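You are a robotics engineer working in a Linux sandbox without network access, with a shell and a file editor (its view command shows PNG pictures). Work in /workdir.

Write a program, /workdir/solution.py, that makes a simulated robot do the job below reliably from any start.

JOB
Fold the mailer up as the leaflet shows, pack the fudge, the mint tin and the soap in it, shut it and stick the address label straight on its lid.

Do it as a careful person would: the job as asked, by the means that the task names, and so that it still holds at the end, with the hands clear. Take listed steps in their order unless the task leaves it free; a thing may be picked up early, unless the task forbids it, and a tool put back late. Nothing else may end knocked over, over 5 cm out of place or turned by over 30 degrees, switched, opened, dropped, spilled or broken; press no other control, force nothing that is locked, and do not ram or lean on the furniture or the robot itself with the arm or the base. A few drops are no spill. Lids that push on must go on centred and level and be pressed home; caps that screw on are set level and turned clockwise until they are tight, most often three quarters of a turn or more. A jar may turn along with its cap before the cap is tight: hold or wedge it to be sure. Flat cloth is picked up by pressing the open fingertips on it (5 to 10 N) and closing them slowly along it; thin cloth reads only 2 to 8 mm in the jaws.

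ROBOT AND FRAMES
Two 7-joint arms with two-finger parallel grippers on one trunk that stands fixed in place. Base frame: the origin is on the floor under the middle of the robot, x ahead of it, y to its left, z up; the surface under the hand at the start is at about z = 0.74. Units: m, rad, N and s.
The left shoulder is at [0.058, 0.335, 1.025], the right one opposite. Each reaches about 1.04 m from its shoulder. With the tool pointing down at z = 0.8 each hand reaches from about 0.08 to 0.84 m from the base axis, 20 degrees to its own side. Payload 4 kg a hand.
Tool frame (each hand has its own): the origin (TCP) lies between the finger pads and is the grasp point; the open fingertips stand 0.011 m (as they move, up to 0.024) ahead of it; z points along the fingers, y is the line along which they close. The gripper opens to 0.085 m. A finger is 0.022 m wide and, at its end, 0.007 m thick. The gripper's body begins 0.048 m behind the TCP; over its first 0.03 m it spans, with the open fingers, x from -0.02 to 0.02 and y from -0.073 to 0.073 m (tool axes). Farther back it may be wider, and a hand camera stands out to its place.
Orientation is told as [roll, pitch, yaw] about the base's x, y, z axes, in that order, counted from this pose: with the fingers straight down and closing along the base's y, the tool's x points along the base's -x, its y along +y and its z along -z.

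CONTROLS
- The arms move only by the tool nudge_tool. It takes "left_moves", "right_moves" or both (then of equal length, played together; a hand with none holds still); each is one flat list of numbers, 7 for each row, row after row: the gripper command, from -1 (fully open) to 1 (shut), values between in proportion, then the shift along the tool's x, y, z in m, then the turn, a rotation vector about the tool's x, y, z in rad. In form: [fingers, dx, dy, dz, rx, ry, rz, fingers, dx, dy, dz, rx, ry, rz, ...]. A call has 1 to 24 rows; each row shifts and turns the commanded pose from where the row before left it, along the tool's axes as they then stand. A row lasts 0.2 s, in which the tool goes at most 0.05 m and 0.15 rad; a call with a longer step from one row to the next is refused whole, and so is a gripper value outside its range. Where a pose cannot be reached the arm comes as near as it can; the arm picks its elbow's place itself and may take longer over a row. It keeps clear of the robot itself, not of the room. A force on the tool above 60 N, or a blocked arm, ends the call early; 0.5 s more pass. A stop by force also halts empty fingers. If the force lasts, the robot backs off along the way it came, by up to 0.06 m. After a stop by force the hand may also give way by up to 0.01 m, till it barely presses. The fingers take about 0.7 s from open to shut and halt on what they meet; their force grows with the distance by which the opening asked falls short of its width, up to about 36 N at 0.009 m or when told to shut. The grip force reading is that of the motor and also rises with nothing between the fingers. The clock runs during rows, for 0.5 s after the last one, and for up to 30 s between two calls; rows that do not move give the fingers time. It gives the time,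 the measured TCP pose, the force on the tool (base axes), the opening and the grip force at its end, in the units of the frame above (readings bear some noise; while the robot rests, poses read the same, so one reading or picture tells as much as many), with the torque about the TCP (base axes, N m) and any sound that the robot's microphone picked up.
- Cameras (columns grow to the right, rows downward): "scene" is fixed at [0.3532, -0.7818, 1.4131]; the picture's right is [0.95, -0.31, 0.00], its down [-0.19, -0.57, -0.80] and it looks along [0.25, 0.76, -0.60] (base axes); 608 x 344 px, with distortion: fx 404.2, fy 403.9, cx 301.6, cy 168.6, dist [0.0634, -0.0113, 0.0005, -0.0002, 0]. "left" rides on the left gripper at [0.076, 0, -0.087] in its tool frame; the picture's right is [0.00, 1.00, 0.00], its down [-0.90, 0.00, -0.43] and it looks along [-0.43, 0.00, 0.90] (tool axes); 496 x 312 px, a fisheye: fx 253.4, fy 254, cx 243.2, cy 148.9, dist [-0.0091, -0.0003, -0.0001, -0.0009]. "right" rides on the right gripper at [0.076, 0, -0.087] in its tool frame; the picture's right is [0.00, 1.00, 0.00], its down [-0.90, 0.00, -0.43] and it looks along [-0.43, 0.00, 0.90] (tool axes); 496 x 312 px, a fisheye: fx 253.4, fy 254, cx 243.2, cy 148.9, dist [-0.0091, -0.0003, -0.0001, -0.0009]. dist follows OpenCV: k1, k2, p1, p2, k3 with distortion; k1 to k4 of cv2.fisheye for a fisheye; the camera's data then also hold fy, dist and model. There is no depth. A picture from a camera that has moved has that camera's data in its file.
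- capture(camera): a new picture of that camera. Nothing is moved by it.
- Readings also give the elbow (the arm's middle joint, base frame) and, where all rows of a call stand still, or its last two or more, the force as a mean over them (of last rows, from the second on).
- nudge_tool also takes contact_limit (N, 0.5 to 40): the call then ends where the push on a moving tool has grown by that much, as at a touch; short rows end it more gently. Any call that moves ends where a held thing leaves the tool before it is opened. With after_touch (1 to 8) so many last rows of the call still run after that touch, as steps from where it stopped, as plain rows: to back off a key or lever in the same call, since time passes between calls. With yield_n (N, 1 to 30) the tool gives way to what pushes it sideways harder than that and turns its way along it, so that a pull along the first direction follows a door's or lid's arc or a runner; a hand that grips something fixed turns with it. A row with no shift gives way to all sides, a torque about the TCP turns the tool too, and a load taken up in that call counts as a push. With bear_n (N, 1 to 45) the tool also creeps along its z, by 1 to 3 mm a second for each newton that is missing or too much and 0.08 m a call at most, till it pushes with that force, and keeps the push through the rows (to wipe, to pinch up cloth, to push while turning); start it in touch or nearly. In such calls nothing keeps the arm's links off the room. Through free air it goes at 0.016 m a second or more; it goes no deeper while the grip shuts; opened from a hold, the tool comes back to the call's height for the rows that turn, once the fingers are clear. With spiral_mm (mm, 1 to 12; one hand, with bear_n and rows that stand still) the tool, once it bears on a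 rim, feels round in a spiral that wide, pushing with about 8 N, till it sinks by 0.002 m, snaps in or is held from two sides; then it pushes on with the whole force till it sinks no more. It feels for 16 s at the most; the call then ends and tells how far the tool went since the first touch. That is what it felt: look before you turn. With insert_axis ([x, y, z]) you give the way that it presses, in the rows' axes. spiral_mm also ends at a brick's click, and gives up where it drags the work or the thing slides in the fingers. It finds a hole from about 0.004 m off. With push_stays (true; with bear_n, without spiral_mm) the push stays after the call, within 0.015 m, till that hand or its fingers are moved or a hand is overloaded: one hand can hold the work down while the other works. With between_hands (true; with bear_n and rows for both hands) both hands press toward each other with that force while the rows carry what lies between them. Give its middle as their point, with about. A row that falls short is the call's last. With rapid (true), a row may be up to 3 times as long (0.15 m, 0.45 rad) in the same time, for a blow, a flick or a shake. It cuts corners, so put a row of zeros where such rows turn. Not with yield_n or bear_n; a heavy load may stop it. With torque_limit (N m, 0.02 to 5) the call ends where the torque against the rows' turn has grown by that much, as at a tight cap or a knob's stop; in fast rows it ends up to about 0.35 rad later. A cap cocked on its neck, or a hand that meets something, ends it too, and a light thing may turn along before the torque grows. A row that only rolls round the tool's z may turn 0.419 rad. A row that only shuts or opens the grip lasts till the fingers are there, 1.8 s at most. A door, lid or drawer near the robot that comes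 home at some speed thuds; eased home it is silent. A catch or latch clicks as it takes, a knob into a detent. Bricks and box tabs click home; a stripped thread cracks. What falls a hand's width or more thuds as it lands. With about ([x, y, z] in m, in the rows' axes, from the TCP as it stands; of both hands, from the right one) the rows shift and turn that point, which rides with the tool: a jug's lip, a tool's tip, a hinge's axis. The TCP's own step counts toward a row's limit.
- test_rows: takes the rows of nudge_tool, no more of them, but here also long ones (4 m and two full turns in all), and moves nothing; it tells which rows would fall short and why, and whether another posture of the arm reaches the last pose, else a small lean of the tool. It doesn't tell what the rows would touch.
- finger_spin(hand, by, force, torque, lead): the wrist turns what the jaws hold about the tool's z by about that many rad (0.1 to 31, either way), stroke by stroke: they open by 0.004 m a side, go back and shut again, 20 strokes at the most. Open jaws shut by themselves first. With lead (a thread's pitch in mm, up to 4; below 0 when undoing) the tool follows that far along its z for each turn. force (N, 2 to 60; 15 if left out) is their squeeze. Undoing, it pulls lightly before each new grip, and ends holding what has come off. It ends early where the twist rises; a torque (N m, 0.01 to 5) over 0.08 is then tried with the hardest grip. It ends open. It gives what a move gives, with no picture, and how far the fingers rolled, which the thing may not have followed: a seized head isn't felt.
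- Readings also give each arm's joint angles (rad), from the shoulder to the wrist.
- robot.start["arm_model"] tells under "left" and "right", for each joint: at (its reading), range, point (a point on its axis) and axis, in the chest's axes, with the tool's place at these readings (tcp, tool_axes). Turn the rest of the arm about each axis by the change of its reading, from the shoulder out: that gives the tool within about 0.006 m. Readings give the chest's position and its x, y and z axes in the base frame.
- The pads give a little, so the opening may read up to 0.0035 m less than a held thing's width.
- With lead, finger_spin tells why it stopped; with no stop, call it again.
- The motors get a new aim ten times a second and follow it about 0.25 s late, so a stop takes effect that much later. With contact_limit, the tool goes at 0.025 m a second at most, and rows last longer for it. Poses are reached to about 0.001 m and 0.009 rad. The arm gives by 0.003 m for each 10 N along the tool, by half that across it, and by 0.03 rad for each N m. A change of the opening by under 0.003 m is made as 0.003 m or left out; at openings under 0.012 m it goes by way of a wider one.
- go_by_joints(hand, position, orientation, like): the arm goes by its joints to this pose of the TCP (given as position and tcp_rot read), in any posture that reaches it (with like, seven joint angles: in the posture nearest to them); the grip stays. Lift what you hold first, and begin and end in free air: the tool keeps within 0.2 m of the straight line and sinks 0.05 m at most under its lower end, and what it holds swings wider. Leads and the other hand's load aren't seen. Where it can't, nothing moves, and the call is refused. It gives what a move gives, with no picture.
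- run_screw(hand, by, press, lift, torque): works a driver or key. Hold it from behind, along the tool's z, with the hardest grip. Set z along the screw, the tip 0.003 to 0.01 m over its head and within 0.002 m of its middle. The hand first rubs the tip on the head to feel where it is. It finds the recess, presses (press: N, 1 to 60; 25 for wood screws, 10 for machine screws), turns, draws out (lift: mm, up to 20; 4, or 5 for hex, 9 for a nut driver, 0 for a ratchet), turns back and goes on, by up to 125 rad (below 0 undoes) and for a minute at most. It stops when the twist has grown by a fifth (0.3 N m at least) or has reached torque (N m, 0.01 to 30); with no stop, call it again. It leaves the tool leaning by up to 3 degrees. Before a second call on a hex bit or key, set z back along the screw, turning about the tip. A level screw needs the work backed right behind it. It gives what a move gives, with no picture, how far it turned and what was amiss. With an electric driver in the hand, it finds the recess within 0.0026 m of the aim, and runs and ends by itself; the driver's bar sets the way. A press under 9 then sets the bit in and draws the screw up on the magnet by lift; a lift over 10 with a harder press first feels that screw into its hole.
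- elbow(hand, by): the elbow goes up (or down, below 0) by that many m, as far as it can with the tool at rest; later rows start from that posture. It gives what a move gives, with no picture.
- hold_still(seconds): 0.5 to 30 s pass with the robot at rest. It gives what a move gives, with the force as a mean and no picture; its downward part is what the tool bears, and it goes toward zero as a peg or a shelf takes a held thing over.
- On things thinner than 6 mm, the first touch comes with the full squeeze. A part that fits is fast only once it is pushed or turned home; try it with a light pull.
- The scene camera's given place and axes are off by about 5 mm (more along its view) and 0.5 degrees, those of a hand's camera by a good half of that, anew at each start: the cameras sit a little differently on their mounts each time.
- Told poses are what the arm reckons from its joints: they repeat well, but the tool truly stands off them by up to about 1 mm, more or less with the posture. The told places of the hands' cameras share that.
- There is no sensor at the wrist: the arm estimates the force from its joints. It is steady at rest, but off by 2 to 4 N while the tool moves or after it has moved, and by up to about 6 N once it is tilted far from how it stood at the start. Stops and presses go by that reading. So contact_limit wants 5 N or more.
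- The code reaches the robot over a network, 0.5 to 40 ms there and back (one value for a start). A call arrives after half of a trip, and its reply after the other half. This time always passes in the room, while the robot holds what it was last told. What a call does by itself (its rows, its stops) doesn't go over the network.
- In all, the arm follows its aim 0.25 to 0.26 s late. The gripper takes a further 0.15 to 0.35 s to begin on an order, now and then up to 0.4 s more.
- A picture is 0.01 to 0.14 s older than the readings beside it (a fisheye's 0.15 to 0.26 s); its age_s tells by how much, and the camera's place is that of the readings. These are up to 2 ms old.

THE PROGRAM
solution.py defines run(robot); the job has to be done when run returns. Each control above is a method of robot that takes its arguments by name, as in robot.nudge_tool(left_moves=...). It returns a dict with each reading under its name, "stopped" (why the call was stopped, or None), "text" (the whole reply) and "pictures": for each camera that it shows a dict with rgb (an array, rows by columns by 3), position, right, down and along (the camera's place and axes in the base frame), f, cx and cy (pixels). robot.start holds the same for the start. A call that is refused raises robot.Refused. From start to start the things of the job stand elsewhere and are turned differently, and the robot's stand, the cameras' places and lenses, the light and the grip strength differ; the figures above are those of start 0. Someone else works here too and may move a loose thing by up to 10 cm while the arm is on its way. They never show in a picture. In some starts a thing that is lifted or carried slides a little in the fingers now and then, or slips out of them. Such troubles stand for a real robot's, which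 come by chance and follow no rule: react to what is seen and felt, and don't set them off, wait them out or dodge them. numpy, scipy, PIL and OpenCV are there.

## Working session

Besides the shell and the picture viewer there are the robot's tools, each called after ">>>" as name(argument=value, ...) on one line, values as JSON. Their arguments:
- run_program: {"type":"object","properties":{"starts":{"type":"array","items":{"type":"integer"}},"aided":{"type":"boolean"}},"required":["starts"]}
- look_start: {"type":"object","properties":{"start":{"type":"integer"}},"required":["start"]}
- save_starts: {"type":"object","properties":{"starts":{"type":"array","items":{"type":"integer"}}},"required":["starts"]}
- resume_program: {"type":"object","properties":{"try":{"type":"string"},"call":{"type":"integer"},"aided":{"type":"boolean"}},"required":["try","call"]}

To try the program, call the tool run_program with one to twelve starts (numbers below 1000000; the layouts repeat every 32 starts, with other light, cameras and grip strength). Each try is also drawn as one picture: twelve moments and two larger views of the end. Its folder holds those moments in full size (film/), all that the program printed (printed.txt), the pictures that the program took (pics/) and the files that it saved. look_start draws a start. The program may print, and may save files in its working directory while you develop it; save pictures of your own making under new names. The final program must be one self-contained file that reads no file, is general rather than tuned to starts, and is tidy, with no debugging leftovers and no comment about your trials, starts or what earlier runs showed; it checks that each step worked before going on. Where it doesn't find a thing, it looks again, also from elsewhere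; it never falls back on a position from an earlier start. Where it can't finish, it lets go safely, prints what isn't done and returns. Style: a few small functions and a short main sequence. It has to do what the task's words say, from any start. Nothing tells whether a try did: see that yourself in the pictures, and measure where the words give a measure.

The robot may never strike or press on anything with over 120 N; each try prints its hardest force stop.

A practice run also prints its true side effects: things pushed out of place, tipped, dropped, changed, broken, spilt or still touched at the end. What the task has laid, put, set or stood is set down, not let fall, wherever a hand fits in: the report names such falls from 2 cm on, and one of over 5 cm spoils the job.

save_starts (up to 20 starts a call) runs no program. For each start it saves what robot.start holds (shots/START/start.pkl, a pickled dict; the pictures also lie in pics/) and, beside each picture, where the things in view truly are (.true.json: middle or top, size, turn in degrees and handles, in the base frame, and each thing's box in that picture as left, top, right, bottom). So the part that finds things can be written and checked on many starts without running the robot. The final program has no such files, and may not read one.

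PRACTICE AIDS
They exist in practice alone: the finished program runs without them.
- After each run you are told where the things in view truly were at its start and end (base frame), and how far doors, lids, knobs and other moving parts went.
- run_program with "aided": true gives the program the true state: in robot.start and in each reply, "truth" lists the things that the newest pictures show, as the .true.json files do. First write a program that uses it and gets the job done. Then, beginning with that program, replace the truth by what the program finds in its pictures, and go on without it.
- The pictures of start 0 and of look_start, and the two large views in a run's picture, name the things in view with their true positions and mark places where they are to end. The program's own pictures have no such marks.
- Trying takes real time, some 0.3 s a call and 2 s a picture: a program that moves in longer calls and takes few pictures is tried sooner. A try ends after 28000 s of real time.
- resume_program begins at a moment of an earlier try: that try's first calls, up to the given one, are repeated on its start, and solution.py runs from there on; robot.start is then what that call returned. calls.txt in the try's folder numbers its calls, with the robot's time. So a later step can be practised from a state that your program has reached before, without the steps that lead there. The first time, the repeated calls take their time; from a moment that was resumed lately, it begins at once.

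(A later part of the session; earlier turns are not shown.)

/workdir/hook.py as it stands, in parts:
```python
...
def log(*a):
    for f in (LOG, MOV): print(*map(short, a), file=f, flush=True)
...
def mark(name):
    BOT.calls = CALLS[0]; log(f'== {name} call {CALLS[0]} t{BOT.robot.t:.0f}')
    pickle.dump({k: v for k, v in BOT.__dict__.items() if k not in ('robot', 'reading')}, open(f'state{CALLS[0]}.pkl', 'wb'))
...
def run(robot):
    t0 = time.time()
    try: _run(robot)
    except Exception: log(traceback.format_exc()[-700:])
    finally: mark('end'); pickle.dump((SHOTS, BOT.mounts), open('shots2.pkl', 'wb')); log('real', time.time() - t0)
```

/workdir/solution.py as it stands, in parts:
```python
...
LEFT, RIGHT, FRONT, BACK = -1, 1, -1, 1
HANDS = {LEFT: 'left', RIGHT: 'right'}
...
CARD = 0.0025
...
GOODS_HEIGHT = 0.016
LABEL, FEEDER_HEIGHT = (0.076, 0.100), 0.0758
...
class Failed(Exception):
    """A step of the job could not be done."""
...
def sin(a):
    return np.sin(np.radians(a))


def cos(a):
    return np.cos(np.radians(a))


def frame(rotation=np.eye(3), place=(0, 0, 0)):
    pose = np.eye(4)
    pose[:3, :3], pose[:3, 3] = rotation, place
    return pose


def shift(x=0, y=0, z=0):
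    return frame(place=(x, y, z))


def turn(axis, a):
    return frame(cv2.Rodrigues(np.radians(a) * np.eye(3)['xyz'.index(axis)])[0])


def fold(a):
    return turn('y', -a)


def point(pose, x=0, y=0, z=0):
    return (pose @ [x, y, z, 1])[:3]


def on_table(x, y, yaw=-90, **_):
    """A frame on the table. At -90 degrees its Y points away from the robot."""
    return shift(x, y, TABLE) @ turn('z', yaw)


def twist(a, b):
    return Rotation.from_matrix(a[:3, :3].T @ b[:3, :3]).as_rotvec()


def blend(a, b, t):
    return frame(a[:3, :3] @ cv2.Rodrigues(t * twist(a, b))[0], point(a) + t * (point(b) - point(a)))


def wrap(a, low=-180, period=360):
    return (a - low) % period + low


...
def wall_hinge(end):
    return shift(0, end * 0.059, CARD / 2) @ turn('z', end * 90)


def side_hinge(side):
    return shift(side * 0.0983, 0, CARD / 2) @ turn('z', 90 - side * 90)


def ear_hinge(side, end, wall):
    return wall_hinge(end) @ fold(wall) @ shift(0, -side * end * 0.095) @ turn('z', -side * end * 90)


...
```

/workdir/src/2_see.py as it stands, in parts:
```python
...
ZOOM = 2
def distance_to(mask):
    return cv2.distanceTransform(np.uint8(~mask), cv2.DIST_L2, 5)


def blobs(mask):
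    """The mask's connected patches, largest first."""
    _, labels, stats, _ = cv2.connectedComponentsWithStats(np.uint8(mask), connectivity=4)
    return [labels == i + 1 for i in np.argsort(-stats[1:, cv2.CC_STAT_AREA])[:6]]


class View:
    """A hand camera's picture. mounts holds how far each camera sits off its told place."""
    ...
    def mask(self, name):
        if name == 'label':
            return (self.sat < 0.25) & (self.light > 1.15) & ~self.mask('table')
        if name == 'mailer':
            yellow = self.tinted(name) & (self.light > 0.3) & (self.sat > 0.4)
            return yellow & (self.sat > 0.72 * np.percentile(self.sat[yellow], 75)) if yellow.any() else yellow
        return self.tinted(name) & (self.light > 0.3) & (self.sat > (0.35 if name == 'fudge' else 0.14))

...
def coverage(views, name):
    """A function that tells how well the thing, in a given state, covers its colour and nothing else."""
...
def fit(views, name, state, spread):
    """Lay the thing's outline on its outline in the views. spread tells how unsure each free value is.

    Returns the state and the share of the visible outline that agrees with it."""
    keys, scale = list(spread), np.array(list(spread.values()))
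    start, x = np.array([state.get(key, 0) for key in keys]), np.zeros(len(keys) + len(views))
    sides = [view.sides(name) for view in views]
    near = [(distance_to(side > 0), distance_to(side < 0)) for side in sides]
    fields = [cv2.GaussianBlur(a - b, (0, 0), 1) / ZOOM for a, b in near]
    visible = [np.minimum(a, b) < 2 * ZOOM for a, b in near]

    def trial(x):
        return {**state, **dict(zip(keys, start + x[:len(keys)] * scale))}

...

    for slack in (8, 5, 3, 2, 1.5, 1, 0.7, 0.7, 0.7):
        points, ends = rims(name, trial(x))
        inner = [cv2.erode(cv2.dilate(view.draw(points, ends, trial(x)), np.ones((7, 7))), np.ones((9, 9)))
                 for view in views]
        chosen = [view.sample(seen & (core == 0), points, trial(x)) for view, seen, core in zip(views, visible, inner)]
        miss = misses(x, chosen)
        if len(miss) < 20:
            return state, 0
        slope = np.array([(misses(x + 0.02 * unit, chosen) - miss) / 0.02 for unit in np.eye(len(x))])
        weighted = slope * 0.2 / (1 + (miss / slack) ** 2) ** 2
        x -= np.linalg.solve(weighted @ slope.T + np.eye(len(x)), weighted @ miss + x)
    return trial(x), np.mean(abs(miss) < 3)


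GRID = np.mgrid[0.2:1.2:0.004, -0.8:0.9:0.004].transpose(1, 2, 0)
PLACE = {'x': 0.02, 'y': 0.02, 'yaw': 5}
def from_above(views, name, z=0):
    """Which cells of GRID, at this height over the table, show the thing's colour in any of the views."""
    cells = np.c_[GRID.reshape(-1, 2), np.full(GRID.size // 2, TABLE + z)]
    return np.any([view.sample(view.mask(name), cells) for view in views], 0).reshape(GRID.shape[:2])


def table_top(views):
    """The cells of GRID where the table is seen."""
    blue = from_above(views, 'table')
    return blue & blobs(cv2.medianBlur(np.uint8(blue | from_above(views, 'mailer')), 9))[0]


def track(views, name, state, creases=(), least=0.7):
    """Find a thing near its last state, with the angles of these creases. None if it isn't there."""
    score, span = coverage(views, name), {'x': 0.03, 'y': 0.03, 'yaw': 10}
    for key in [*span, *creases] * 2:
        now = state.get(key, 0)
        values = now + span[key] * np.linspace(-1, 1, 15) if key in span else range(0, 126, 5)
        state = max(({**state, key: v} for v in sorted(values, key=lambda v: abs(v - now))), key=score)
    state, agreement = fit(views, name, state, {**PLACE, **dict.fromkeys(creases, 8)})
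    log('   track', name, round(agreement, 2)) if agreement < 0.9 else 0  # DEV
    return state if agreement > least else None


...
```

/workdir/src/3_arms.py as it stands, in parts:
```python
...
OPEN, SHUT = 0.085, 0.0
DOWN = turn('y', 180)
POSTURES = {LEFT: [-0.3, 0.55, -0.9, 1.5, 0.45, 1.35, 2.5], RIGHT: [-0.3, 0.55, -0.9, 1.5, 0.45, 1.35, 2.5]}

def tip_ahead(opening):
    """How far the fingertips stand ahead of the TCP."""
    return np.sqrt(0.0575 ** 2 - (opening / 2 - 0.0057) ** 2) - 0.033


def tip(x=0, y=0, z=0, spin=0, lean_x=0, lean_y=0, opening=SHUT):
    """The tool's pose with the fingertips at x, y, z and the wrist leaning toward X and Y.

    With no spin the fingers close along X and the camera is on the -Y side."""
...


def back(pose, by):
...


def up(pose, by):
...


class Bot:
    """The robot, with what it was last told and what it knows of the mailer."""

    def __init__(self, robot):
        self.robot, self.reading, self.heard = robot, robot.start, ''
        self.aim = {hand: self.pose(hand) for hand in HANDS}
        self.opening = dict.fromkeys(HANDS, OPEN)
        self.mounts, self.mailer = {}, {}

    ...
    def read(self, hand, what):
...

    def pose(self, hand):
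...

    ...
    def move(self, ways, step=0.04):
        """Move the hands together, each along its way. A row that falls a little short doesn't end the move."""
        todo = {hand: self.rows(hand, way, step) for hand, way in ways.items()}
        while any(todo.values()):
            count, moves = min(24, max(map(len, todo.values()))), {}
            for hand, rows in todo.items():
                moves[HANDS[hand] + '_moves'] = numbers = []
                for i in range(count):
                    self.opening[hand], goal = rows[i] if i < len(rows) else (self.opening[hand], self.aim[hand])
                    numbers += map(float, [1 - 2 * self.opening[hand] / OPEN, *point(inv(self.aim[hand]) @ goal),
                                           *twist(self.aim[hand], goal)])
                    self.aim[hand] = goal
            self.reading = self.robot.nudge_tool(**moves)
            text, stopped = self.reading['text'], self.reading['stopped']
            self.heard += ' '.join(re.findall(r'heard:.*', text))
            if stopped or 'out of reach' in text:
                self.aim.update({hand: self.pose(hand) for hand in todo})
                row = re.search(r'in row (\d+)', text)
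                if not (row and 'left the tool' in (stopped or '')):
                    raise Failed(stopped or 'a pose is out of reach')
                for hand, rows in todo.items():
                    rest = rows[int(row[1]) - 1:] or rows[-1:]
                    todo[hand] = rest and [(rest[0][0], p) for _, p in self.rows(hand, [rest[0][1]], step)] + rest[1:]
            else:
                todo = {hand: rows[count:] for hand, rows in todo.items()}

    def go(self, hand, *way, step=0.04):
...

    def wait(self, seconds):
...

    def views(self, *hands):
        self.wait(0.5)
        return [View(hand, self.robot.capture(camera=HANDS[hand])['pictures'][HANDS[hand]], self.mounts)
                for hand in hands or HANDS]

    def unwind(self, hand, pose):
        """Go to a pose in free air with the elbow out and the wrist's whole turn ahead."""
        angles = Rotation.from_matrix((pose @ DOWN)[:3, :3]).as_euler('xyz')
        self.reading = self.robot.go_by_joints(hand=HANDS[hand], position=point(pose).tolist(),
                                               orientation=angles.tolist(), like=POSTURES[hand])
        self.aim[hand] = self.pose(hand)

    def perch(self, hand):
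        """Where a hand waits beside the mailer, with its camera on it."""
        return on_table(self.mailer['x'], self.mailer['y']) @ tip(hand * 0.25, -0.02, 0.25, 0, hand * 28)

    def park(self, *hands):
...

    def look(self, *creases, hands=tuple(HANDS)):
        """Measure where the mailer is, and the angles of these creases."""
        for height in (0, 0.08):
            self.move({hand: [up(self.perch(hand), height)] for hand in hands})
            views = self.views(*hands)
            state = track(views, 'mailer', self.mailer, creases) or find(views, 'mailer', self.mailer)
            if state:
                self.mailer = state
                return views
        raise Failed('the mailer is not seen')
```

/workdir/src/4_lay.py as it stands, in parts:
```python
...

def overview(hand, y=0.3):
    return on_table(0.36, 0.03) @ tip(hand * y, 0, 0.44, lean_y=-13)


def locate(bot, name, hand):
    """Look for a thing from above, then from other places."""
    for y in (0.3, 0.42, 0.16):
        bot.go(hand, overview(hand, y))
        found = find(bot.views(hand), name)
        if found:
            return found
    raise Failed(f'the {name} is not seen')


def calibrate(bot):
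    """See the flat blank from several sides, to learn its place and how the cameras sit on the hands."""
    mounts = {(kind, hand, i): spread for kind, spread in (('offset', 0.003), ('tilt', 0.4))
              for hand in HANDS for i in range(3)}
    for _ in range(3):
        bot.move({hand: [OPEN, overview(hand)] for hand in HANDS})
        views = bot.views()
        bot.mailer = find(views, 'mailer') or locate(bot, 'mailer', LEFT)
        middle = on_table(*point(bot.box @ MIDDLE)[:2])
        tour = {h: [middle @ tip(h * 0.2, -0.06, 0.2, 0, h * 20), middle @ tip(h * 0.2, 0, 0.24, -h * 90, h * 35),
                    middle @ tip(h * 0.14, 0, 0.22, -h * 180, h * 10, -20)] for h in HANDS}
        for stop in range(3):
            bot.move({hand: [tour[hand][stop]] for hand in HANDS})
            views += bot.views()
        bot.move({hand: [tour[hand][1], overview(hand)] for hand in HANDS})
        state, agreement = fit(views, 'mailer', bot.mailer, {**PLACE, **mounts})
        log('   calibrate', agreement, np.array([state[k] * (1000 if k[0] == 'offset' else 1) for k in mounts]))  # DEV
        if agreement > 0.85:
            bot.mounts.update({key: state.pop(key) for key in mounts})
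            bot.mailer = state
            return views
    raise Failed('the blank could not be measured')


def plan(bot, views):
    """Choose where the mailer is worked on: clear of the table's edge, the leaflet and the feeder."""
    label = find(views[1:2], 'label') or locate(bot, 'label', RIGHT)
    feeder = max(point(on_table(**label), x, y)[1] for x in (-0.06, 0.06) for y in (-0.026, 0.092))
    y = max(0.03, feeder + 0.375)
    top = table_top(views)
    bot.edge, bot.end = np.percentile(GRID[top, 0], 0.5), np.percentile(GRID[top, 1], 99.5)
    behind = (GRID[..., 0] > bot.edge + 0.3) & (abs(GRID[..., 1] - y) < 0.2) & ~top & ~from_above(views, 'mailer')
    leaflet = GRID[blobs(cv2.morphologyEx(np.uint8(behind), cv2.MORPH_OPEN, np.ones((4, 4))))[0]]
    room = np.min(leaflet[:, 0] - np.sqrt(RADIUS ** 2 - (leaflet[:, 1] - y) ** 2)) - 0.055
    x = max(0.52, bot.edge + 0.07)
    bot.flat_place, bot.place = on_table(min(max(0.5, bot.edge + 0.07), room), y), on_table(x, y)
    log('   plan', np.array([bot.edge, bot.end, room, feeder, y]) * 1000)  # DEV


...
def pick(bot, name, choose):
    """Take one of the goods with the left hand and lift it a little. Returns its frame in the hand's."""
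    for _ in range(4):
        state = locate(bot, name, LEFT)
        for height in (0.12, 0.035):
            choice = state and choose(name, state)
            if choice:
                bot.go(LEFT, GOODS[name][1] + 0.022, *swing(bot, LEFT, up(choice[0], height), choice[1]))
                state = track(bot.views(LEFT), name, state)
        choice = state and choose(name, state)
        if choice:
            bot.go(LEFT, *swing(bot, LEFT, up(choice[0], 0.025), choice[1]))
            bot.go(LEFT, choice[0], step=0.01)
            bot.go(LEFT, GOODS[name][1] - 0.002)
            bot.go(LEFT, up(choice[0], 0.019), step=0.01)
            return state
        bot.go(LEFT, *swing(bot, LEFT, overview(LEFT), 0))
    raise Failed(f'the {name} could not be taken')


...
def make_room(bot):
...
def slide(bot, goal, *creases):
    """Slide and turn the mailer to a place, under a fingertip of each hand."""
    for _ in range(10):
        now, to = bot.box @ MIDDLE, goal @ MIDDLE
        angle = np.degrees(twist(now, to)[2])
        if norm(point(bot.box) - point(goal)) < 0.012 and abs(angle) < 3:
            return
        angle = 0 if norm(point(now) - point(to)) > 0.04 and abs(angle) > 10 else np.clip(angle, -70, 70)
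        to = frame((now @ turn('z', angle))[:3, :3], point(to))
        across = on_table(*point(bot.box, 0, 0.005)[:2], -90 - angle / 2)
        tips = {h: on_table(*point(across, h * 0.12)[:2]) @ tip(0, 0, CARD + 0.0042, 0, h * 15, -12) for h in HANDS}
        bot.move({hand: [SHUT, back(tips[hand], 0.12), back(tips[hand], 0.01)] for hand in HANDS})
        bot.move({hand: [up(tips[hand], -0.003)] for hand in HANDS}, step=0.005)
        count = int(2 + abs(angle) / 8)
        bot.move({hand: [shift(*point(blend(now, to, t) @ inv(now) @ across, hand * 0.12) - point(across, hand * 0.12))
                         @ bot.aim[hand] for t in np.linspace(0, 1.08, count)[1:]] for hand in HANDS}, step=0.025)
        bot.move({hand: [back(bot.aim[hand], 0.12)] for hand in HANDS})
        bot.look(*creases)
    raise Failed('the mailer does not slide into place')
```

```bash
cd /workdir
python3 - <<'E'
s=open('src/2_see.py').read()
a=s.index('def track(')
s=s[:a]+'''def track(views, name, state, creases=()):
    """The state near this one, with new angles for these creases, that fits the views best."""
    score, span = coverage(views, name), {'x': 0.03, 'y': 0.03, 'yaw': 10}
    for key in [*span, *creases] * 2:
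        now = state.get(key, 0)
        values = now + span[key] * np.linspace(-1, 1, 15) if key in span else range(0, 126, 5)
        state = max(({**state, key: v} for v in sorted(values, key=lambda v: abs(v - now))), key=score)
    return fit(views, name, state, {**PLACE, **dict.fromkeys(creases, 8)})


def best(states, least=0.82):
    """The state that agrees best with its views, or None if none agrees well enough."""
    log('   best', [round(float(s['agreement']), 2) for s in states if s]) if not any(s and s['agreement'] > 0.9 for s in states) else 0  # DEV
    return max((s for s in states if s and s['agreement'] > least), key=lambda s: s['agreement'], default=None)


def find(views, name, state=()):
    """Find a thing anywhere on the table. None if it isn't seen."""
    table, found = GRID[table_top(views)], []
    z, most = {'mailer': (0, 1e5), 'label': (FEEDER_HEIGHT, 700)}.get(name, (GOODS_HEIGHT, 800))
    for blob in blobs(cv2.medianBlur(np.uint8(from_above(views, name, z)), 5))[:1 if name == 'mailer' else 6]:
        middle = GRID[blob].mean(0)
        if 60 < blob.sum() < most and np.all((table.min(0) < middle) & (middle < table.max(0))):
            places = {yaw: point(on_table(*middle, yaw), 0, -0.05 * (name == 'mailer')) for yaw in range(-180, 180, 6)}
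            guess = max((dict(state, x=p[0], y=p[1], yaw=yaw) for yaw, p in places.items()), key=coverage(views, name))
            found.append(track(views, name, guess))
    return best(found)

'''
s=s.replace("            return state, 0\n","            return {**state, 'agreement': 0}\n").replace("return trial(x), np.mean(abs(miss) < 3)","return {**trial(x), 'agreement': np.mean(abs(miss) < 3)}").replace("Returns the state and the share of the visible outline that agrees with it.","The new state's agreement is the share of the visible outline that matches.")
s=s.replace('''            return (self.sat < 0.25) & (self.light > 1.15) & ~self.mask('table')''','''            near_drawings = distance_to(self.mask('mailer')) < 8 * ZOOM
            return (self.sat < 0.25) & (self.light > 1.15) & ~self.mask('table')''').replace("            near_drawings = distance_to(self.mask('mailer')) < 8 * ZOOM\n","")
open('src/2_see.py','w').write(s)

s=open('src/3_arms.py').read()
s=s.replace('''                    numbers += map(float, [1 - 2 * self.opening[hand] / OPEN, *point(inv(self.aim[hand]) @ goal),
                                           *twist(self.aim[hand], goal)])
                    self.aim[hand] = goal
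''','''                    row = np.round([*point(inv(self.aim[hand]) @ goal), *twist(self.aim[hand], goal)], 4)
                    numbers += [float(1 - 2 * self.opening[hand] / OPEN), *row.tolist()]
                    self.aim[hand] = self.aim[hand] @ frame(cv2.Rodrigues(row[3:])[0], row[:3])
''')
s=s.replace("POSTURES = {LEFT: [-0.3, 0.55, -0.9, 1.5, 0.45, 1.35, 2.5], RIGHT: [-0.3, 0.55, -0.9, 1.5, 0.45, 1.35, 2.5]}","POSTURE = [-0.3, 0.4, -0.7, 1.3, 0.3, 1.6, 2.6]").replace("POSTURES[hand]","POSTURE")
a=s.index("    def unwind("); b=s.index("    def perch(")
s=s[:a]+'''    def home(self, hand):
        """Go high over the table, with the elbow out and the wrist's whole turn ahead."""
        if np.abs(np.subtract(self.read(hand, 'joint angles'), POSTURE))[[0, 2, 6]].max() < 1.4:
            return self.go(hand, overview(hand))
        angles = Rotation.from_matrix((overview(hand) @ DOWN)[:3, :3]).as_euler('xyz')
        self.reading = self.robot.go_by_joints(hand=HANDS[hand], position=point(overview(hand)).tolist(),
                                               orientation=angles.tolist(), like=POSTURE)
        self.wait(0.5)
        self.aim[hand] = self.pose(hand)

'''+s[b:]
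s=s.replace('''            state = track(views, 'mailer', self.mailer, creases) or find(views, 'mailer', self.mailer)
            if state:
''','''            state = track(views, 'mailer', self.mailer, creases)
            if state['agreement'] < 0.92:
                again = [track(views, 'mailer', s, creases) for s in (state, find(views, 'mailer', self.mailer)) if s]
                state = best([state, *again], 0.7)
            if state:
''')
s=s.replace('''        self.wait(0.5)
        return [View(''','''        """Pictures from hands that rest in free air, where their aims can be put right, too."""
        self.wait(0.5)
        self.aim.update({hand: blend(self.aim[hand], self.pose(hand), 0.4) for hand in hands or HANDS})
        return [View(''')
s=s.replace("class Bot:",'''def overview(hand, x=0.3):
    return on_table(0.4, 0.03) @ tip(hand * x, 0, 0.46, lean_y=-5)


class Bot:''')
open('src/3_arms.py','w').write(s)

s=open('src/4_lay.py').read()
a=s.index("def overview("); b=s.index("def locate("); s=s[:a]+s[b:]
s=s.replace("state, agreement = fit(","state = fit(").replace("'   calibrate', agreement,","'   calibrate', state['agreement'],").replace("if agreement > 0.85","if state['agreement'] > 0.85")
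s=s.replace("state = track(bot.views(LEFT), name, state)","state = best([track(bot.views(LEFT), name, state)], 0.7)")
s=s.replace("feeder = max(point(on_table(**label), x, y)[1]","label['yaw'] = wrap(label['yaw'], -180, 180)\n    feeder = max(point(on_table(**label), x, y)[1]")
s=s.replace("CARD + 0.0042","2 * CARD").replace("for _ in range(10):\n        now, to","for _ in range(14):\n        now, to")
open('src/4_lay.py','w').write(s)
s=open('hook.py').read()
s=s.replace("""{wrap(m['yaw']):.1f})\"""","""{wrap(m['yaw']):.1f}) q{m['agreement']:.2f}\"""")
s=s.replace("log(traceback.format_exc()[-700:])","log('EXC', *[f'{f.name}:{f.lineno}' for f in traceback.extract_tb(sys.exc_info()[2])], repr(sys.exc_info()[1]))")
open('hook.py','w').write(s)
E
cat > src/5_fold.py <<'E'

# ---------------------------------------------------------------- folding the tray

SET = 8  # seconds for which a crease is held bent past its angle, since card springs back
WALLS = ('wall', FRONT), ('wall', BACK)
EARS = [('ear', side, end) for side in HANDS for end in (FRONT, BACK)]


def hold(bot, hand, pose, opening, push=0.012):
    """Press on the card that the fingertips touch at this pose."""
    bot.go(hand, opening, up(pose, 0.1), up(pose, 0.012))
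    bot.go(hand, up(pose, -push), step=0.006)


def let_go(bot, hand):
    """Open, if shut on card, and draw the hand back along its fingers."""
    if 0.001 < bot.read(hand, 'opening') < 0.025:
        bot.go(hand, 0.04)
    bot.go(hand, back(bot.aim[hand], 0.1))


def lift_edge(bot, hand, hinge, along, length, spin, push):
    """Bend a flat panel up by rubbing a fingertip up its edge."""
    def at(a, r):
        half = 0.011 if spin % 180 == 0 else 0.0075
        return hinge @ tip(r * cos(a) + half, along, r * sin(a) - 0.0022, spin - 90)

    start = at(0, length + 0.008)
    bot.go(hand, SHUT, up(start, 0.1), up(start, 0.01))
    bot.go(hand, start, step=0.004)
    bot.go(hand, at(0, length), at(0, length - push))
    arc = np.degrees(np.r_[0.005, np.arange(0.015, length * 1.5, 0.015)] / length)
    bot.go(hand, *[at(a, length - push) for a in (*arc, 90)])
    bot.go(hand, at(75, length), at(60, length + 0.02))


def push_over(bot, hand, at, radius, way_in, angle):
    """Get a fingertip under a lifted panel and push it over. at(d, z) is d outside the hinge and z high."""
    def arc(start, stop):
        return [at(radius * cos(a), radius * sin(a) + 0.002) for a in np.linspace(start, stop, 6)]

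    bot.go(hand, up(at(*way_in[0]), 0.06), at(*way_in[0]))
    bot.go(hand, *[at(*p) for p in way_in[1:]], at(0, radius + 0.002), step=0.015)
    bot.go(hand, *arc(100, angle))
    bot.wait(SET)
    bot.go(hand, *arc(angle - 12, 80), at(0.02, 0.11))


def raise_front(bot):
    box = bot.box
    hold(bot, LEFT, box @ tip(0.031, 0.04, 0.0075, 0, -32, 6), SHUT, 0.017)
    if bot.mailer.get(('wall', FRONT), 0) < 25:
        lift_edge(bot, RIGHT, box @ wall_hinge(FRONT), 0.025, 0.068, 180, 0.008)
    push_over(bot, RIGHT, lambda d, z: box @ tip(0.04, -0.07 - d, z, 0, 10), 0.05,
              [(0.085, 0.008), (0.065, 0.008), (0.05, 0.018), (0.03, 0.036)], 141)
    let_go(bot, LEFT)
    bot.mailer['wall', FRONT] = 80
    bot.look(('wall', FRONT))
    return bot.mailer['wall', FRONT] > 68


def lift_ear(bot):
    """Bend the left back ear up a little, as a handle for the back wall."""
    box, ear = bot.box, ('ear', LEFT, BACK)
    way = [box @ tip(-0.22, 0, 0.2, 90), box @ tip(-0.17, 0.088, 0.12, 180)]
    bot.go(LEFT, SHUT, *way)
    hold(bot, RIGHT, box @ tip(0, 0.088, 0.0055, 0, 25), SHUT)
    lift_edge(bot, LEFT, box @ ear_hinge(LEFT, BACK, 0), -0.029, 0.053, 90, 0.005)
    bot.go(LEFT, *way[::-1])
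    let_go(bot, RIGHT)
    bot.mailer[ear] = 40
    bot.look(('wall', FRONT), ear)
    return bot.mailer[ear] > 25


def raise_back(bot):
    """Pinch the lifted ear and swing the back wall, and the lid with it, up and over."""
    def at(a):
        ear = ear_hinge(LEFT, BACK, a) @ fold(np.interp(a, [0, 80, 100, 147], [45, 0, -3, -18]))
        return back(box @ ear @ shift(0.016, -0.038) @ turn('z', -22) @ fold(90) @ turn('z', -90), tip_ahead(SHUT))

    box, now = bot.box, bot.mailer.get(('wall', BACK), 0)
    clear = box @ tip(-0.24, 0, 0.2, 90, -20)
    bot.go(LEFT, 0.025, clear, back(at(now), 0.06))
    bot.go(LEFT, at(now), step=0.015)
    bot.go(LEFT, SHUT)
    bot.go(LEFT, *map(at, np.linspace(now, 146, 19)[1:]))
    bot.wait(SET)
    bot.go(LEFT, *map(at, np.linspace(134, 82, 9)))
    bot.go(LEFT, 0.04)
    bot.go(LEFT, back(at(82), 0.06), clear)
    bot.mailer.update({('wall', BACK): 80, ('ear', LEFT, BACK): 5})
    bot.look(*WALLS, ('ear', LEFT, BACK))
    return bot.mailer['wall', BACK] > 68


def fold_ears(bot, side):
    """Sweep the two ears of one side inward, while the other hand holds the base."""
    def at(end, a, r=0.042):
        x, y, _ = point(ear_hinge(side, end, 85) @ fold(a), r, 0, -0.009)
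        heading = turn('z', -side * end * np.interp(a, [0, 150], [-15, 25]))
        return box @ shift(x, y, np.interp(a, [0, 90], [0.012, 0.02])) @ heading @ tip(lean_x=side * (47 + 5 * end))

    box, ears = bot.box, [('ear', side, FRONT), ('ear', side, BACK)]
    hold(bot, -side, box @ tip(0.04 if side == LEFT else -0.025, -0.005, 0.005, 0, 0, -12, 0.04), 0.04)
    for ear in ears:
        if bot.mailer.get(ear, 0) < 70:
            start = at(ear[2], -45, 0.05)
            bot.go(side, SHUT, up(back(start, 0.08), 0.04))
            bot.go(side, start, start, *[at(ear[2], a) for a in range(-20, 161, 10)])
            bot.wait(SET)
            bot.go(side, *[at(ear[2], a) for a in range(130, 69, -20)], back(at(ear[2], 70), 0.12))
            bot.mailer[ear] = 90
    bot.park(side)
    bot.go(-side, up(bot.aim[-side], 0.12))
    bot.look(*WALLS, *ears)
    return all(bot.mailer[ear] > 70 for ear in ears)


def pull_upright(bot, end):
    """Pull a wall that leans out upright by its left ear."""
    def at(a):
        return (bot.box @ wall_hinge(end) @ fold(a - 90) @ inv(wall_hinge(end))
                @ tip(-0.095, end * 0.022, 0.04, 0, 0, -15 if end == BACK else 10))

    now = bot.mailer['wall', end]
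    bot.go(LEFT, 0.04, back(at(now), 0.08), back(at(now), 0.05), back(at(now), 0.05), at(now))
    bot.go(LEFT, SHUT)
    bot.go(LEFT, *map(at, np.linspace(now, 94, 6)))
    bot.wait(1)
    bot.go(LEFT, 0.04)
    bot.go(LEFT, back(at(94), 0.08))
    bot.mailer['wall', end] = 82
    bot.look(*WALLS, *EARS)
    return bot.mailer['wall', end] > 76


def clamp(bot, side):
    """Hold the mailer by what stands on one side: its finished wall, or its two ears, which are pressed down."""
    def at(z, y=0.008):
        return bot.box @ tip(side * 0.095, y, z, 0, 0, -25)

    bot.go(side, 0.04, at(0.13, -0.02), at(0.09, -0.01), at(0.09, -0.01), at(0.022))
    bot.go(side, SHUT)
    if bot.mailer.get(('top', side)) == 90:
        bot.go(side, at(0.018), step=0.005)
    else:
        bot.go(side, at(-0.012), step=0.005)
        bot.go(side, up(bot.aim[side], point(bot.pose(side) - bot.aim[side])[2] + 0.002), step=0.005)


def bend_inner(bot, side):
    """Crease a side's inner wall so that it stands up."""
    box, inner = bot.box, ('inner', side)
    if bot.mailer.get(inner, 0) < 25:
        lift_edge(bot, side, box @ side_hinge(side) @ shift(0.0759), 0, 0.0653, 90 * side, 0.005)
    push_over(bot, side, lambda d, z: box @ tip(side * (0.1817 + d), 0, z, 0, side * 15), 0.04,
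              [(0.075, 0.015), (0.06, 0.015), (0.045, 0.022), (0.025, 0.036)], 170)
    bot.mailer[inner] = 90
    bot.look(inner, hands=[side])
    return bot.mailer[inner] > 65


def lift_outer(bot, side):
    """Lift a side's outer wall by the inner one, far enough for a finger to get under it."""
    def at(outer, inner, r=0.042):
        x, _, z = point(side_hinge(side) @ fold(outer) @ shift(0.0759) @ fold(inner), r)
        return bot.box @ tip(x, -0.01, z, 0, -side * (outer + inner - 90))

    bot.go(side, 0.05, at(0, 90, 0.092), at(0, 90, 0.092), at(0, 90))
    bot.go(side, SHUT)
    bot.go(side, *[at(a, 90 - 0.58 * a) for a in range(4, 49, 4)])
    bot.go(side, 0.045)
    bot.go(side, bot.box @ tip(side * 0.125, -0.01, 0.14))
    bot.mailer['outer', side] = 25
    bot.look(('outer', side), ('inner', side), hands=[side])
    return bot.mailer['outer', side] > 10


def roll_in(bot, side):
    """Raise the outer wall with one finger, roll the inner wall in with the other and press its tabs home."""
    def outside(x, z, opening, lean=0):
        y = np.interp(z, [0.02, 0.05], [0.012, 0]) * (lean == 0)
        return (box @ tip(side * (0.0995 + x), y, z, 0, side * lean, lean / 3 - 20, opening)
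                @ shift(y=side * opening / 2))

    def under(a, opening):
        return outside(0.064 * cos(a), 0.06 * sin(a), opening, 60)

    def inside(x, z, opening=0.019):
        return box @ tip(side * x, 0.012, z, 0, -side * 4, -24, opening) @ shift(y=-side * opening / 2)

    box, bot.heard = bot.box, ''
    bot.go(side, OPEN, *[outside(x, z, OPEN, 60) for x, z in ((0.14, 0.11), (0.125, 0.013), (0.11, 0.013))])
    bot.go(side, under(13, OPEN), step=0.02)
    bot.go(side, *[under(a, OPEN) for a in range(20, 61, 10)])
    bot.go(side, 0.036, *[under(60, opening) for opening in (OPEN, 0.06, 0.036)])
    bot.go(side, *[under(a, 0.036) for a in (70, 80, 90)])
    bot.go(side, *[outside(0, 0.05 + lean / 6000, 0.036, lean) for lean in range(55, -1, -5)])
    bot.go(side, outside(0, 0.04, 0.036), outside(0, 0.022, 0.036), step=0.008)
    bot.go(side, SHUT, *[outside(0, 0.022, opening) for opening in np.linspace(0.036, 0.009, 5)])
    bot.wait(4)
    bot.go(side, 0.019, inside(0.092, 0.02))
    for z in (0.02, 0.012, 0.008, 0.004, 0, -0.004, -0.008, -0.012):
        if bot.read(side, 'ft_force')[2] < 44:
            bot.go(side, inside(0.1, z))
    bot.go(side, inside(0.091, 0.02))
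    bot.go(side, 0.04)
    bot.go(side, inside(0.075, 0.12, 0.04))
    bot.mailer.update({(crease, side): 90 for crease in ('outer', 'top', 'inner')})
    bot.look(('outer', side), hands=[side])
    return 'click' in bot.heard and bot.mailer['outer', side] > 80


def until(step, bot, *args, tries=3):
    """Repeat a step until its own check finds it done."""
    if not any(step(bot, *args) for _ in range(tries)):
        raise Failed(f"{step.__name__.replace('_', ' ')} did not work")
    mark(step.__name__ + str(args))  # DEV


def fold_side(bot, side):
    clamp(bot, -side)
    bot.look(*WALLS, hands=[side])
    for step in (bend_inner, lift_outer, roll_in):
        until(step, bot, side)
    let_go(bot, -side)
    bot.look(*WALLS, ('outer', side))


def fold_tray(bot):
    for step in (raise_front, lift_ear, raise_back):
        until(step, bot)
    slide(bot, bot.place, *WALLS)
    for side in HANDS:
        until(fold_ears, bot, side)
    for end in (BACK, FRONT):
        until(pull_upright, bot, end)
    for side in HANDS:
        fold_side(bot, side)
        mark('side')  # DEV

E
cat > x1.py <<'E'
def run(robot):
    bot = Bot(robot)
    for hand in HANDS: bot.home(hand)
    plan(bot, calibrate(bot)); mark('planned')
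    make_room(bot); mark('room')
    bot.look(); slide(bot, bot.flat_place); mark('slid')
    fold_tray(bot)
E
./mk2 x1.py; grep -l "upright(b" e*.py | head; grep -h "upright(b" e*.py runs/02[0-9]_start15/solution.py 2>/dev/null | sort | uniq -c
```

```text
898 lines
e_label1_full.py
      3     upright(b, -1, -1, 72, 1)
      1     upright(b, -1, -1, 80, 10)
      1     upright(b, -1, -1, 80, 30)
      3     upright(b, -1, 1, 67, 1)
      1     upright(b, -1, 1, 80, 10)
      1     upright(b, -1, 1, 80, 30)
      4 def upright(b, sx, sy, a0, t):
```

>>> run_program(starts=[6,29,27], aided=true)

```text
start 6: the program ran to its end; ended at 643 s after 369 calls; force stops 0; side effects: post box left side is still touched; post box left inner is still touched; picture: runs/055_start6/film.png
truly, at the start (base frame, m): mailer middle [0.63, -0.032, 0.741], turned 74.0 degrees; fudge middle [0.741, 0.407, 0.748], turned 30.0 degrees; mailer inside top [0.626, -0.031, 0.743], turned 74.0 degrees; mint tin middle [0.517, 0.197, 0.748], turned 143.0 degrees; soap middle [0.609, 0.333, 0.748], turned 50.0 degrees; address label middle [0.577, -0.465, 0.816], turned -62.0 degrees; mailer right lid wing middle [0.483, 0.128, 0.741], turned to 0.0 degrees (shut 90.0, open 0.0); mailer left lid wing middle [0.42, -0.088, 0.741], turned to 0.0 degrees (shut 90.0, open 0.0); mailer left back ear middle [0.507, -0.123, 0.741], turned to 0.0 degrees (shut 90.0, open 0.0); mailer tuck flap middle [0.367, 0.045, 0.741], turned to -0.0 degrees (shut 90.0, open 0.0); mailer lid middle [0.452, 0.02, 0.741], turned to -0.0 degrees (shut 90.0, open 0.0); mailer right back ear middle [0.576, 0.11, 0.741], turned to 0.0 degrees (shut 90.0, open 0.0); mailer left wall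 top middle [0.582, -0.196, 0.741], turned to 0.0 degrees (shut 90.0, open 0.0); mailer left inner wall middle [0.571, -0.232, 0.741], turned to 0.0 degrees (shut 90.0, open 0.0); mailer left outer wall middle [0.592, -0.16, 0.741], turned to -0.0 degrees (shut 90.0, open 0.0); mailer back wall middle [0.54, -0.006, 0.741], turned to -0.0 degrees (shut 90.0, open 0.0)
truly, at the end (base frame, m): mailer middle [0.511, 0.036, 0.742], turned -89.0 degrees; fudge middle [0.741, 0.407, 0.748], turned 30.0 degrees; mailer inside top [0.515, 0.036, 0.743], turned -89.0 degrees; mint tin middle [0.488, 0.424, 0.748], turned 143.0 degrees; soap middle [0.632, 0.352, 0.748], turned 50.0 degrees; address label middle [0.577, -0.465, 0.816], turned -62.0 degrees; mailer left inner wall middle [0.51, 0.127, 0.776], turned to 88.1 degrees (shut 90.0, open 0.0); mailer left outer wall middle [0.51, 0.134, 0.776], turned to 89.8 degrees (shut 90.0, open 0.0); mailer left wall top middle [0.51, 0.131, 0.81], turned to 92.3 degrees (shut 90.0, open 0.0); mailer left lid wing middle [0.568, 0.149, 0.868], turned to -1.4 degrees (shut 90.0, open 0.0); mailer back wall middle [0.569, 0.036, 0.776], turned to 90.8 degrees (shut 90.0, open 0.0); mailer front wall middle [0.451, 0.035, 0.776], turned to 89.7 degrees (shut 90.0, open 0.0); mailer lid middle [0.569, 0.036, 0.868], turned to -1.1 degrees (shut 90.0, open 0.0); mailer right inner wall middle [0.512, -0.056, 0.776], turned to 87.4 degrees (shut 90.0, open 0.0); mailer right wall top middle [0.512, -0.06, 0.81], turned to 92.0 degrees (shut 90.0, open 0.0); mailer right front ear middle [0.479, -0.06, 0.775], turned to 89.5 degrees (shut 90.0, open 0.0)
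truly, parts that move: mailer right lid wing turns from 90 (shut) to 0 (open) degrees: 0 at the start, 0 to 0.1 on the way, 0.1 at the end; mailer left lid wing turns from 90 (shut) to 0 (open) degrees: 0 at the start, -2.6 to 0.1 on the way, -1.4 at the end; mailer left back ear turns from 90 (shut) to 0 (open) degrees: 0 at the start, -17.5 to 150.4 on the way, 89.5 at the end; mailer tuck flap turns from 90 (shut) to 0 (open) degrees: -0 at the start, -0 to -0 on the way, 0 at the end; mailer lid turns from 90 (shut) to 0 (open) degrees: -0 at the start, -1.2 to 0.3 on the way, -1.1 at the end; mailer right back ear turns from 90 (shut) to 0 (open) degrees: 0 at the start, -5 to 152 on the way, 89.5 at the end; mailer left wall top turns from 90 (shut) to 0 (open) degrees: 0 at the start, 0 to 95 on the way, 92.3 at the end; mailer left inner wall turns from 90 (shut) to 0 (open) degrees: 0 at the start, 0 to 154.4 on the way, 88.1 at the end

start 29: the program ran to its end; ended at 293 s after 189 calls; force stops 0; side effects: none; picture: runs/055_start29/film.png
truly, at the start (base frame, m): mailer middle [0.521, 0.125, 0.741], turned -160.0 degrees; fudge middle [0.665, 0.348, 0.748], turned -90.0 degrees; mailer inside top [0.523, 0.121, 0.743], turned -160.0 degrees; mint tin middle [0.502, 0.395, 0.748], turned 24.0 degrees; soap middle [0.618, 0.467, 0.748], turned 88.0 degrees; address label middle [0.53, -0.286, 0.816], turned -53.0 degrees; mailer right back ear middle [0.438, -0.003, 0.741], turned to 0.0 degrees (shut 90.0, open 0.0); mailer right lid wing middle [0.478, -0.088, 0.741], turned to 0.0 degrees (shut 90.0, open 0.0); mailer back wall middle [0.553, 0.037, 0.741], turned to -0.0 degrees (shut 90.0, open 0.0); mailer lid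 middle [0.584, -0.049, 0.741], turned to -0.0 degrees (shut 90.0, open 0.0); mailer right outer wall middle [0.396, 0.08, 0.741], turned to -0.0 degrees (shut 90.0, open 0.0); mailer right wall top middle [0.36, 0.067, 0.741], turned to -0.0 degrees (shut 90.0, open 0.0); mailer right inner wall middle [0.325, 0.054, 0.741], turned to -0.0 degrees (shut 90.0, open 0.0); mailer tuck flap middle [0.614, -0.132, 0.741], turned to -0.0 degrees (shut 90.0, open 0.0); label feeder middle [0.557, -0.267, 0.777], turned -53.0 degrees; mailer right front ear middle [0.376, 0.17, 0.741], turned to -0.0 degrees (shut 90.0, open 0.0)
truly, at the end (base frame, m): mailer middle [0.51, 0.206, 0.742], turned -93.0 degrees; fudge middle [0.56, 0.604, 0.748], turned -90.0 degrees; mailer inside top [0.514, 0.205, 0.743], turned -93.0 degrees; mint tin middle [0.415, 0.531, 0.748], turned 24.0 degrees; soap middle [0.644, 0.507, 0.748], turned 88.0 degrees; address label middle [0.53, -0.286, 0.816], turned -53.0 degrees; mailer left inner wall middle [0.521, 0.413, 0.742], turned to 0.1 degrees (shut 90.0, open 0.0); mailer right inner wall middle [0.499, -0.002, 0.742], turned to -0.1 degrees (shut 90.0, open 0.0); mailer left wall top middle [0.519, 0.376, 0.742], turned to 0.2 degrees (shut 90.0, open 0.0); mailer right wall top middle [0.501, 0.035, 0.742], turned to -0.0 degrees (shut 90.0, open 0.0); mailer left outer wall middle [0.517, 0.338, 0.742], turned to 0.0 degrees (shut 90.0, open 0.0); mailer right outer wall middle [0.503, 0.073, 0.742], turned to 0.1 degrees (shut 90.0, open 0.0); mailer left front ear middle [0.424, 0.332, 0.742], turned to 0.0 degrees (shut 90.0, open 0.0); label feeder middle [0.557, -0.267, 0.777], turned -53.0 degrees; mailer right front ear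 middle [0.411, 0.089, 0.742], turned to 0.0 degrees (shut 90.0, open 0.0); mailer right back ear middle [0.595, 0.079, 0.742], turned to 0.1 degrees (shut 90.0, open 0.0)
truly, parts that move: mailer right back ear turns from 90 (shut) to 0 (open) degrees: 0 at the start, 0 to 0.1 on the way, 0.1 at the end; mailer right lid wing turns from 90 (shut) to 0 (open) degrees: 0 at the start, 0 to 0.1 on the way, 0.1 at the end; mailer back wall turns from 90 (shut) to 0 (open) degrees: -0 at the start, -0 to -0 on the way, 0 at the end; mailer lid turns from 90 (shut) to 0 (open) degrees: -0 at the start, -0 to -0 on the way, -0 at the end; mailer right outer wall turns from 90 (shut) to 0 (open) degrees: -0 at the start, -0 to 0.4 on the way, 0.1 at the end; mailer right wall top turns from 90 (shut) to 0 (open) degrees: -0 at the start, -0 to 0.1 on the way, -0 at the end; mailer right inner wall turns from 90 (shut) to 0 (open) degrees: -0 at the start, -0.1 to -0 on the way, -0.1 at the end; mailer tuck flap turns from 90 (shut) to 0 (open) degrees: -0 at the start, -0 to -0 on the way, 0 at the end

start 27: the program ran to its end; ended at 267 s after 146 calls; force stops 0; side effects: post box is still touched; picture: runs/055_start27/film.png
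truly, at the start (base frame, m): mailer middle [0.471, 0.101, 0.741], turned -88.0 degrees; fudge middle [0.661, 0.299, 0.748], turned -17.0 degrees; mailer inside top [0.475, 0.101, 0.743], turned -88.0 degrees; mint tin middle [0.513, 0.459, 0.748], turned -68.0 degrees; soap middle [0.376, 0.459, 0.748], turned -82.0 degrees; address label middle [0.487, -0.3, 0.816], turned -119.0 degrees; mailer right front ear middle [0.383, -0.024, 0.741], turned to -0.0 degrees (shut 90.0, open 0.0); mailer right outer wall middle [0.475, -0.032, 0.741], turned to -0.0 degrees (shut 90.0, open 0.0); mailer right wall top middle [0.477, -0.07, 0.741], turned to 0.0 degrees (shut 90.0, open 0.0); mailer left inner wall middle [0.464, 0.309, 0.741], turned to 0.0 degrees (shut 90.0, open 0.0); mailer right inner wall middle [0.478, -0.107, 0.741], turned to 0.0 degrees (shut 90.0, open 0.0); mailer front wall middle [0.378, 0.097, 0.741], turned to 0.0 degrees (shut 90.0, open 0.0); mailer left wall top middle [0.465, 0.271, 0.741], turned to 0.0 degrees (shut 90.0, open 0.0); mailer right back ear middle [0.567, -0.018, 0.741], turned to 0.0 degrees (shut 90.0, open 0.0); mailer left outer wall middle [0.466, 0.233, 0.741], turned to -0.0 degrees (shut 90.0, open 0.0); mailer left back ear middle [0.559, 0.225, 0.741], turned to 0.0 degrees (shut 90.0, open 0.0)
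truly, at the end (base frame, m): mailer middle [0.515, 0.14, 0.741], turned -93.0 degrees; fudge middle [0.705, 0.426, 0.748], turned -17.0 degrees; mailer inside top [0.519, 0.14, 0.743], turned -93.0 degrees; mint tin middle [0.489, 0.531, 0.748], turned -68.0 degrees; soap middle [0.376, 0.459, 0.748], turned -82.0 degrees; address label middle [0.487, -0.3, 0.816], turned -119.0 degrees; mailer front wall middle [0.445, 0.144, 0.774], turned to 70.4 degrees (shut 90.0, open 0.0); mailer back wall middle [0.582, 0.136, 0.775], turned to 77.0 degrees (shut 90.0, open 0.0); mailer left lid wing middle [0.609, 0.248, 0.865], turned to 0.0 degrees (shut 90.0, open 0.0); mailer right outer wall middle [0.508, 0.007, 0.742], turned to 0.0 degrees (shut 90.0, open 0.0); mailer right front ear middle [0.438, 0.023, 0.773], turned to -0.8 degrees (shut 90.0, open 0.0); mailer right back ear middle [0.575, 0.015, 0.774], turned to -0.9 degrees (shut 90.0, open 0.0); mailer left back ear middle [0.587, 0.257, 0.774], turned to 4.8 degrees (shut 90.0, open 0.0); mailer right wall top middle [0.506, -0.03, 0.742], turned to 0.3 degrees (shut 90.0, open 0.0); mailer left front ear middle [0.476, 0.236, 0.782], turned to 92.7 degrees (shut 90.0, open 0.0); mailer lid middle [0.603, 0.135, 0.865], turned to -0.0 degrees (shut 90.0, open 0.0)
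truly, parts that move: mailer right front ear turns from 90 (shut) to 0 (open) degrees: -0 at the start, -0.8 to -0 on the way, -0.8 at the end; mailer right outer wall turns from 90 (shut) to 0 (open) degrees: -0 at the start, -0 to 0.6 on the way, 0 at the end; mailer right wall top turns from 90 (shut) to 0 (open) degrees: 0 at the start, 0 to 0.3 on the way, 0.3 at the end; mailer left inner wall turns from 90 (shut) to 0 (open) degrees: 0 at the start, 0 to 0.2 on the way, 0.1 at the end; mailer right inner wall turns from 90 (shut) to 0 (open) degrees: 0 at the start, 0 to 0 on the way, 0 at the end; mailer front wall turns from 90 (shut) to 0 (open) degrees: 0 at the start, 0 to 134.6 on the way, 70.4 at the end; mailer left wall top turns from 90 (shut) to 0 (open) degrees: 0 at the start, 0 to 0.3 on the way, 0.2 at the end; mailer right back ear turns from 90 (shut) to 0 (open) degrees: 0 at the start, -0.9 to 0.1 on the way, -0.9 at the end
```

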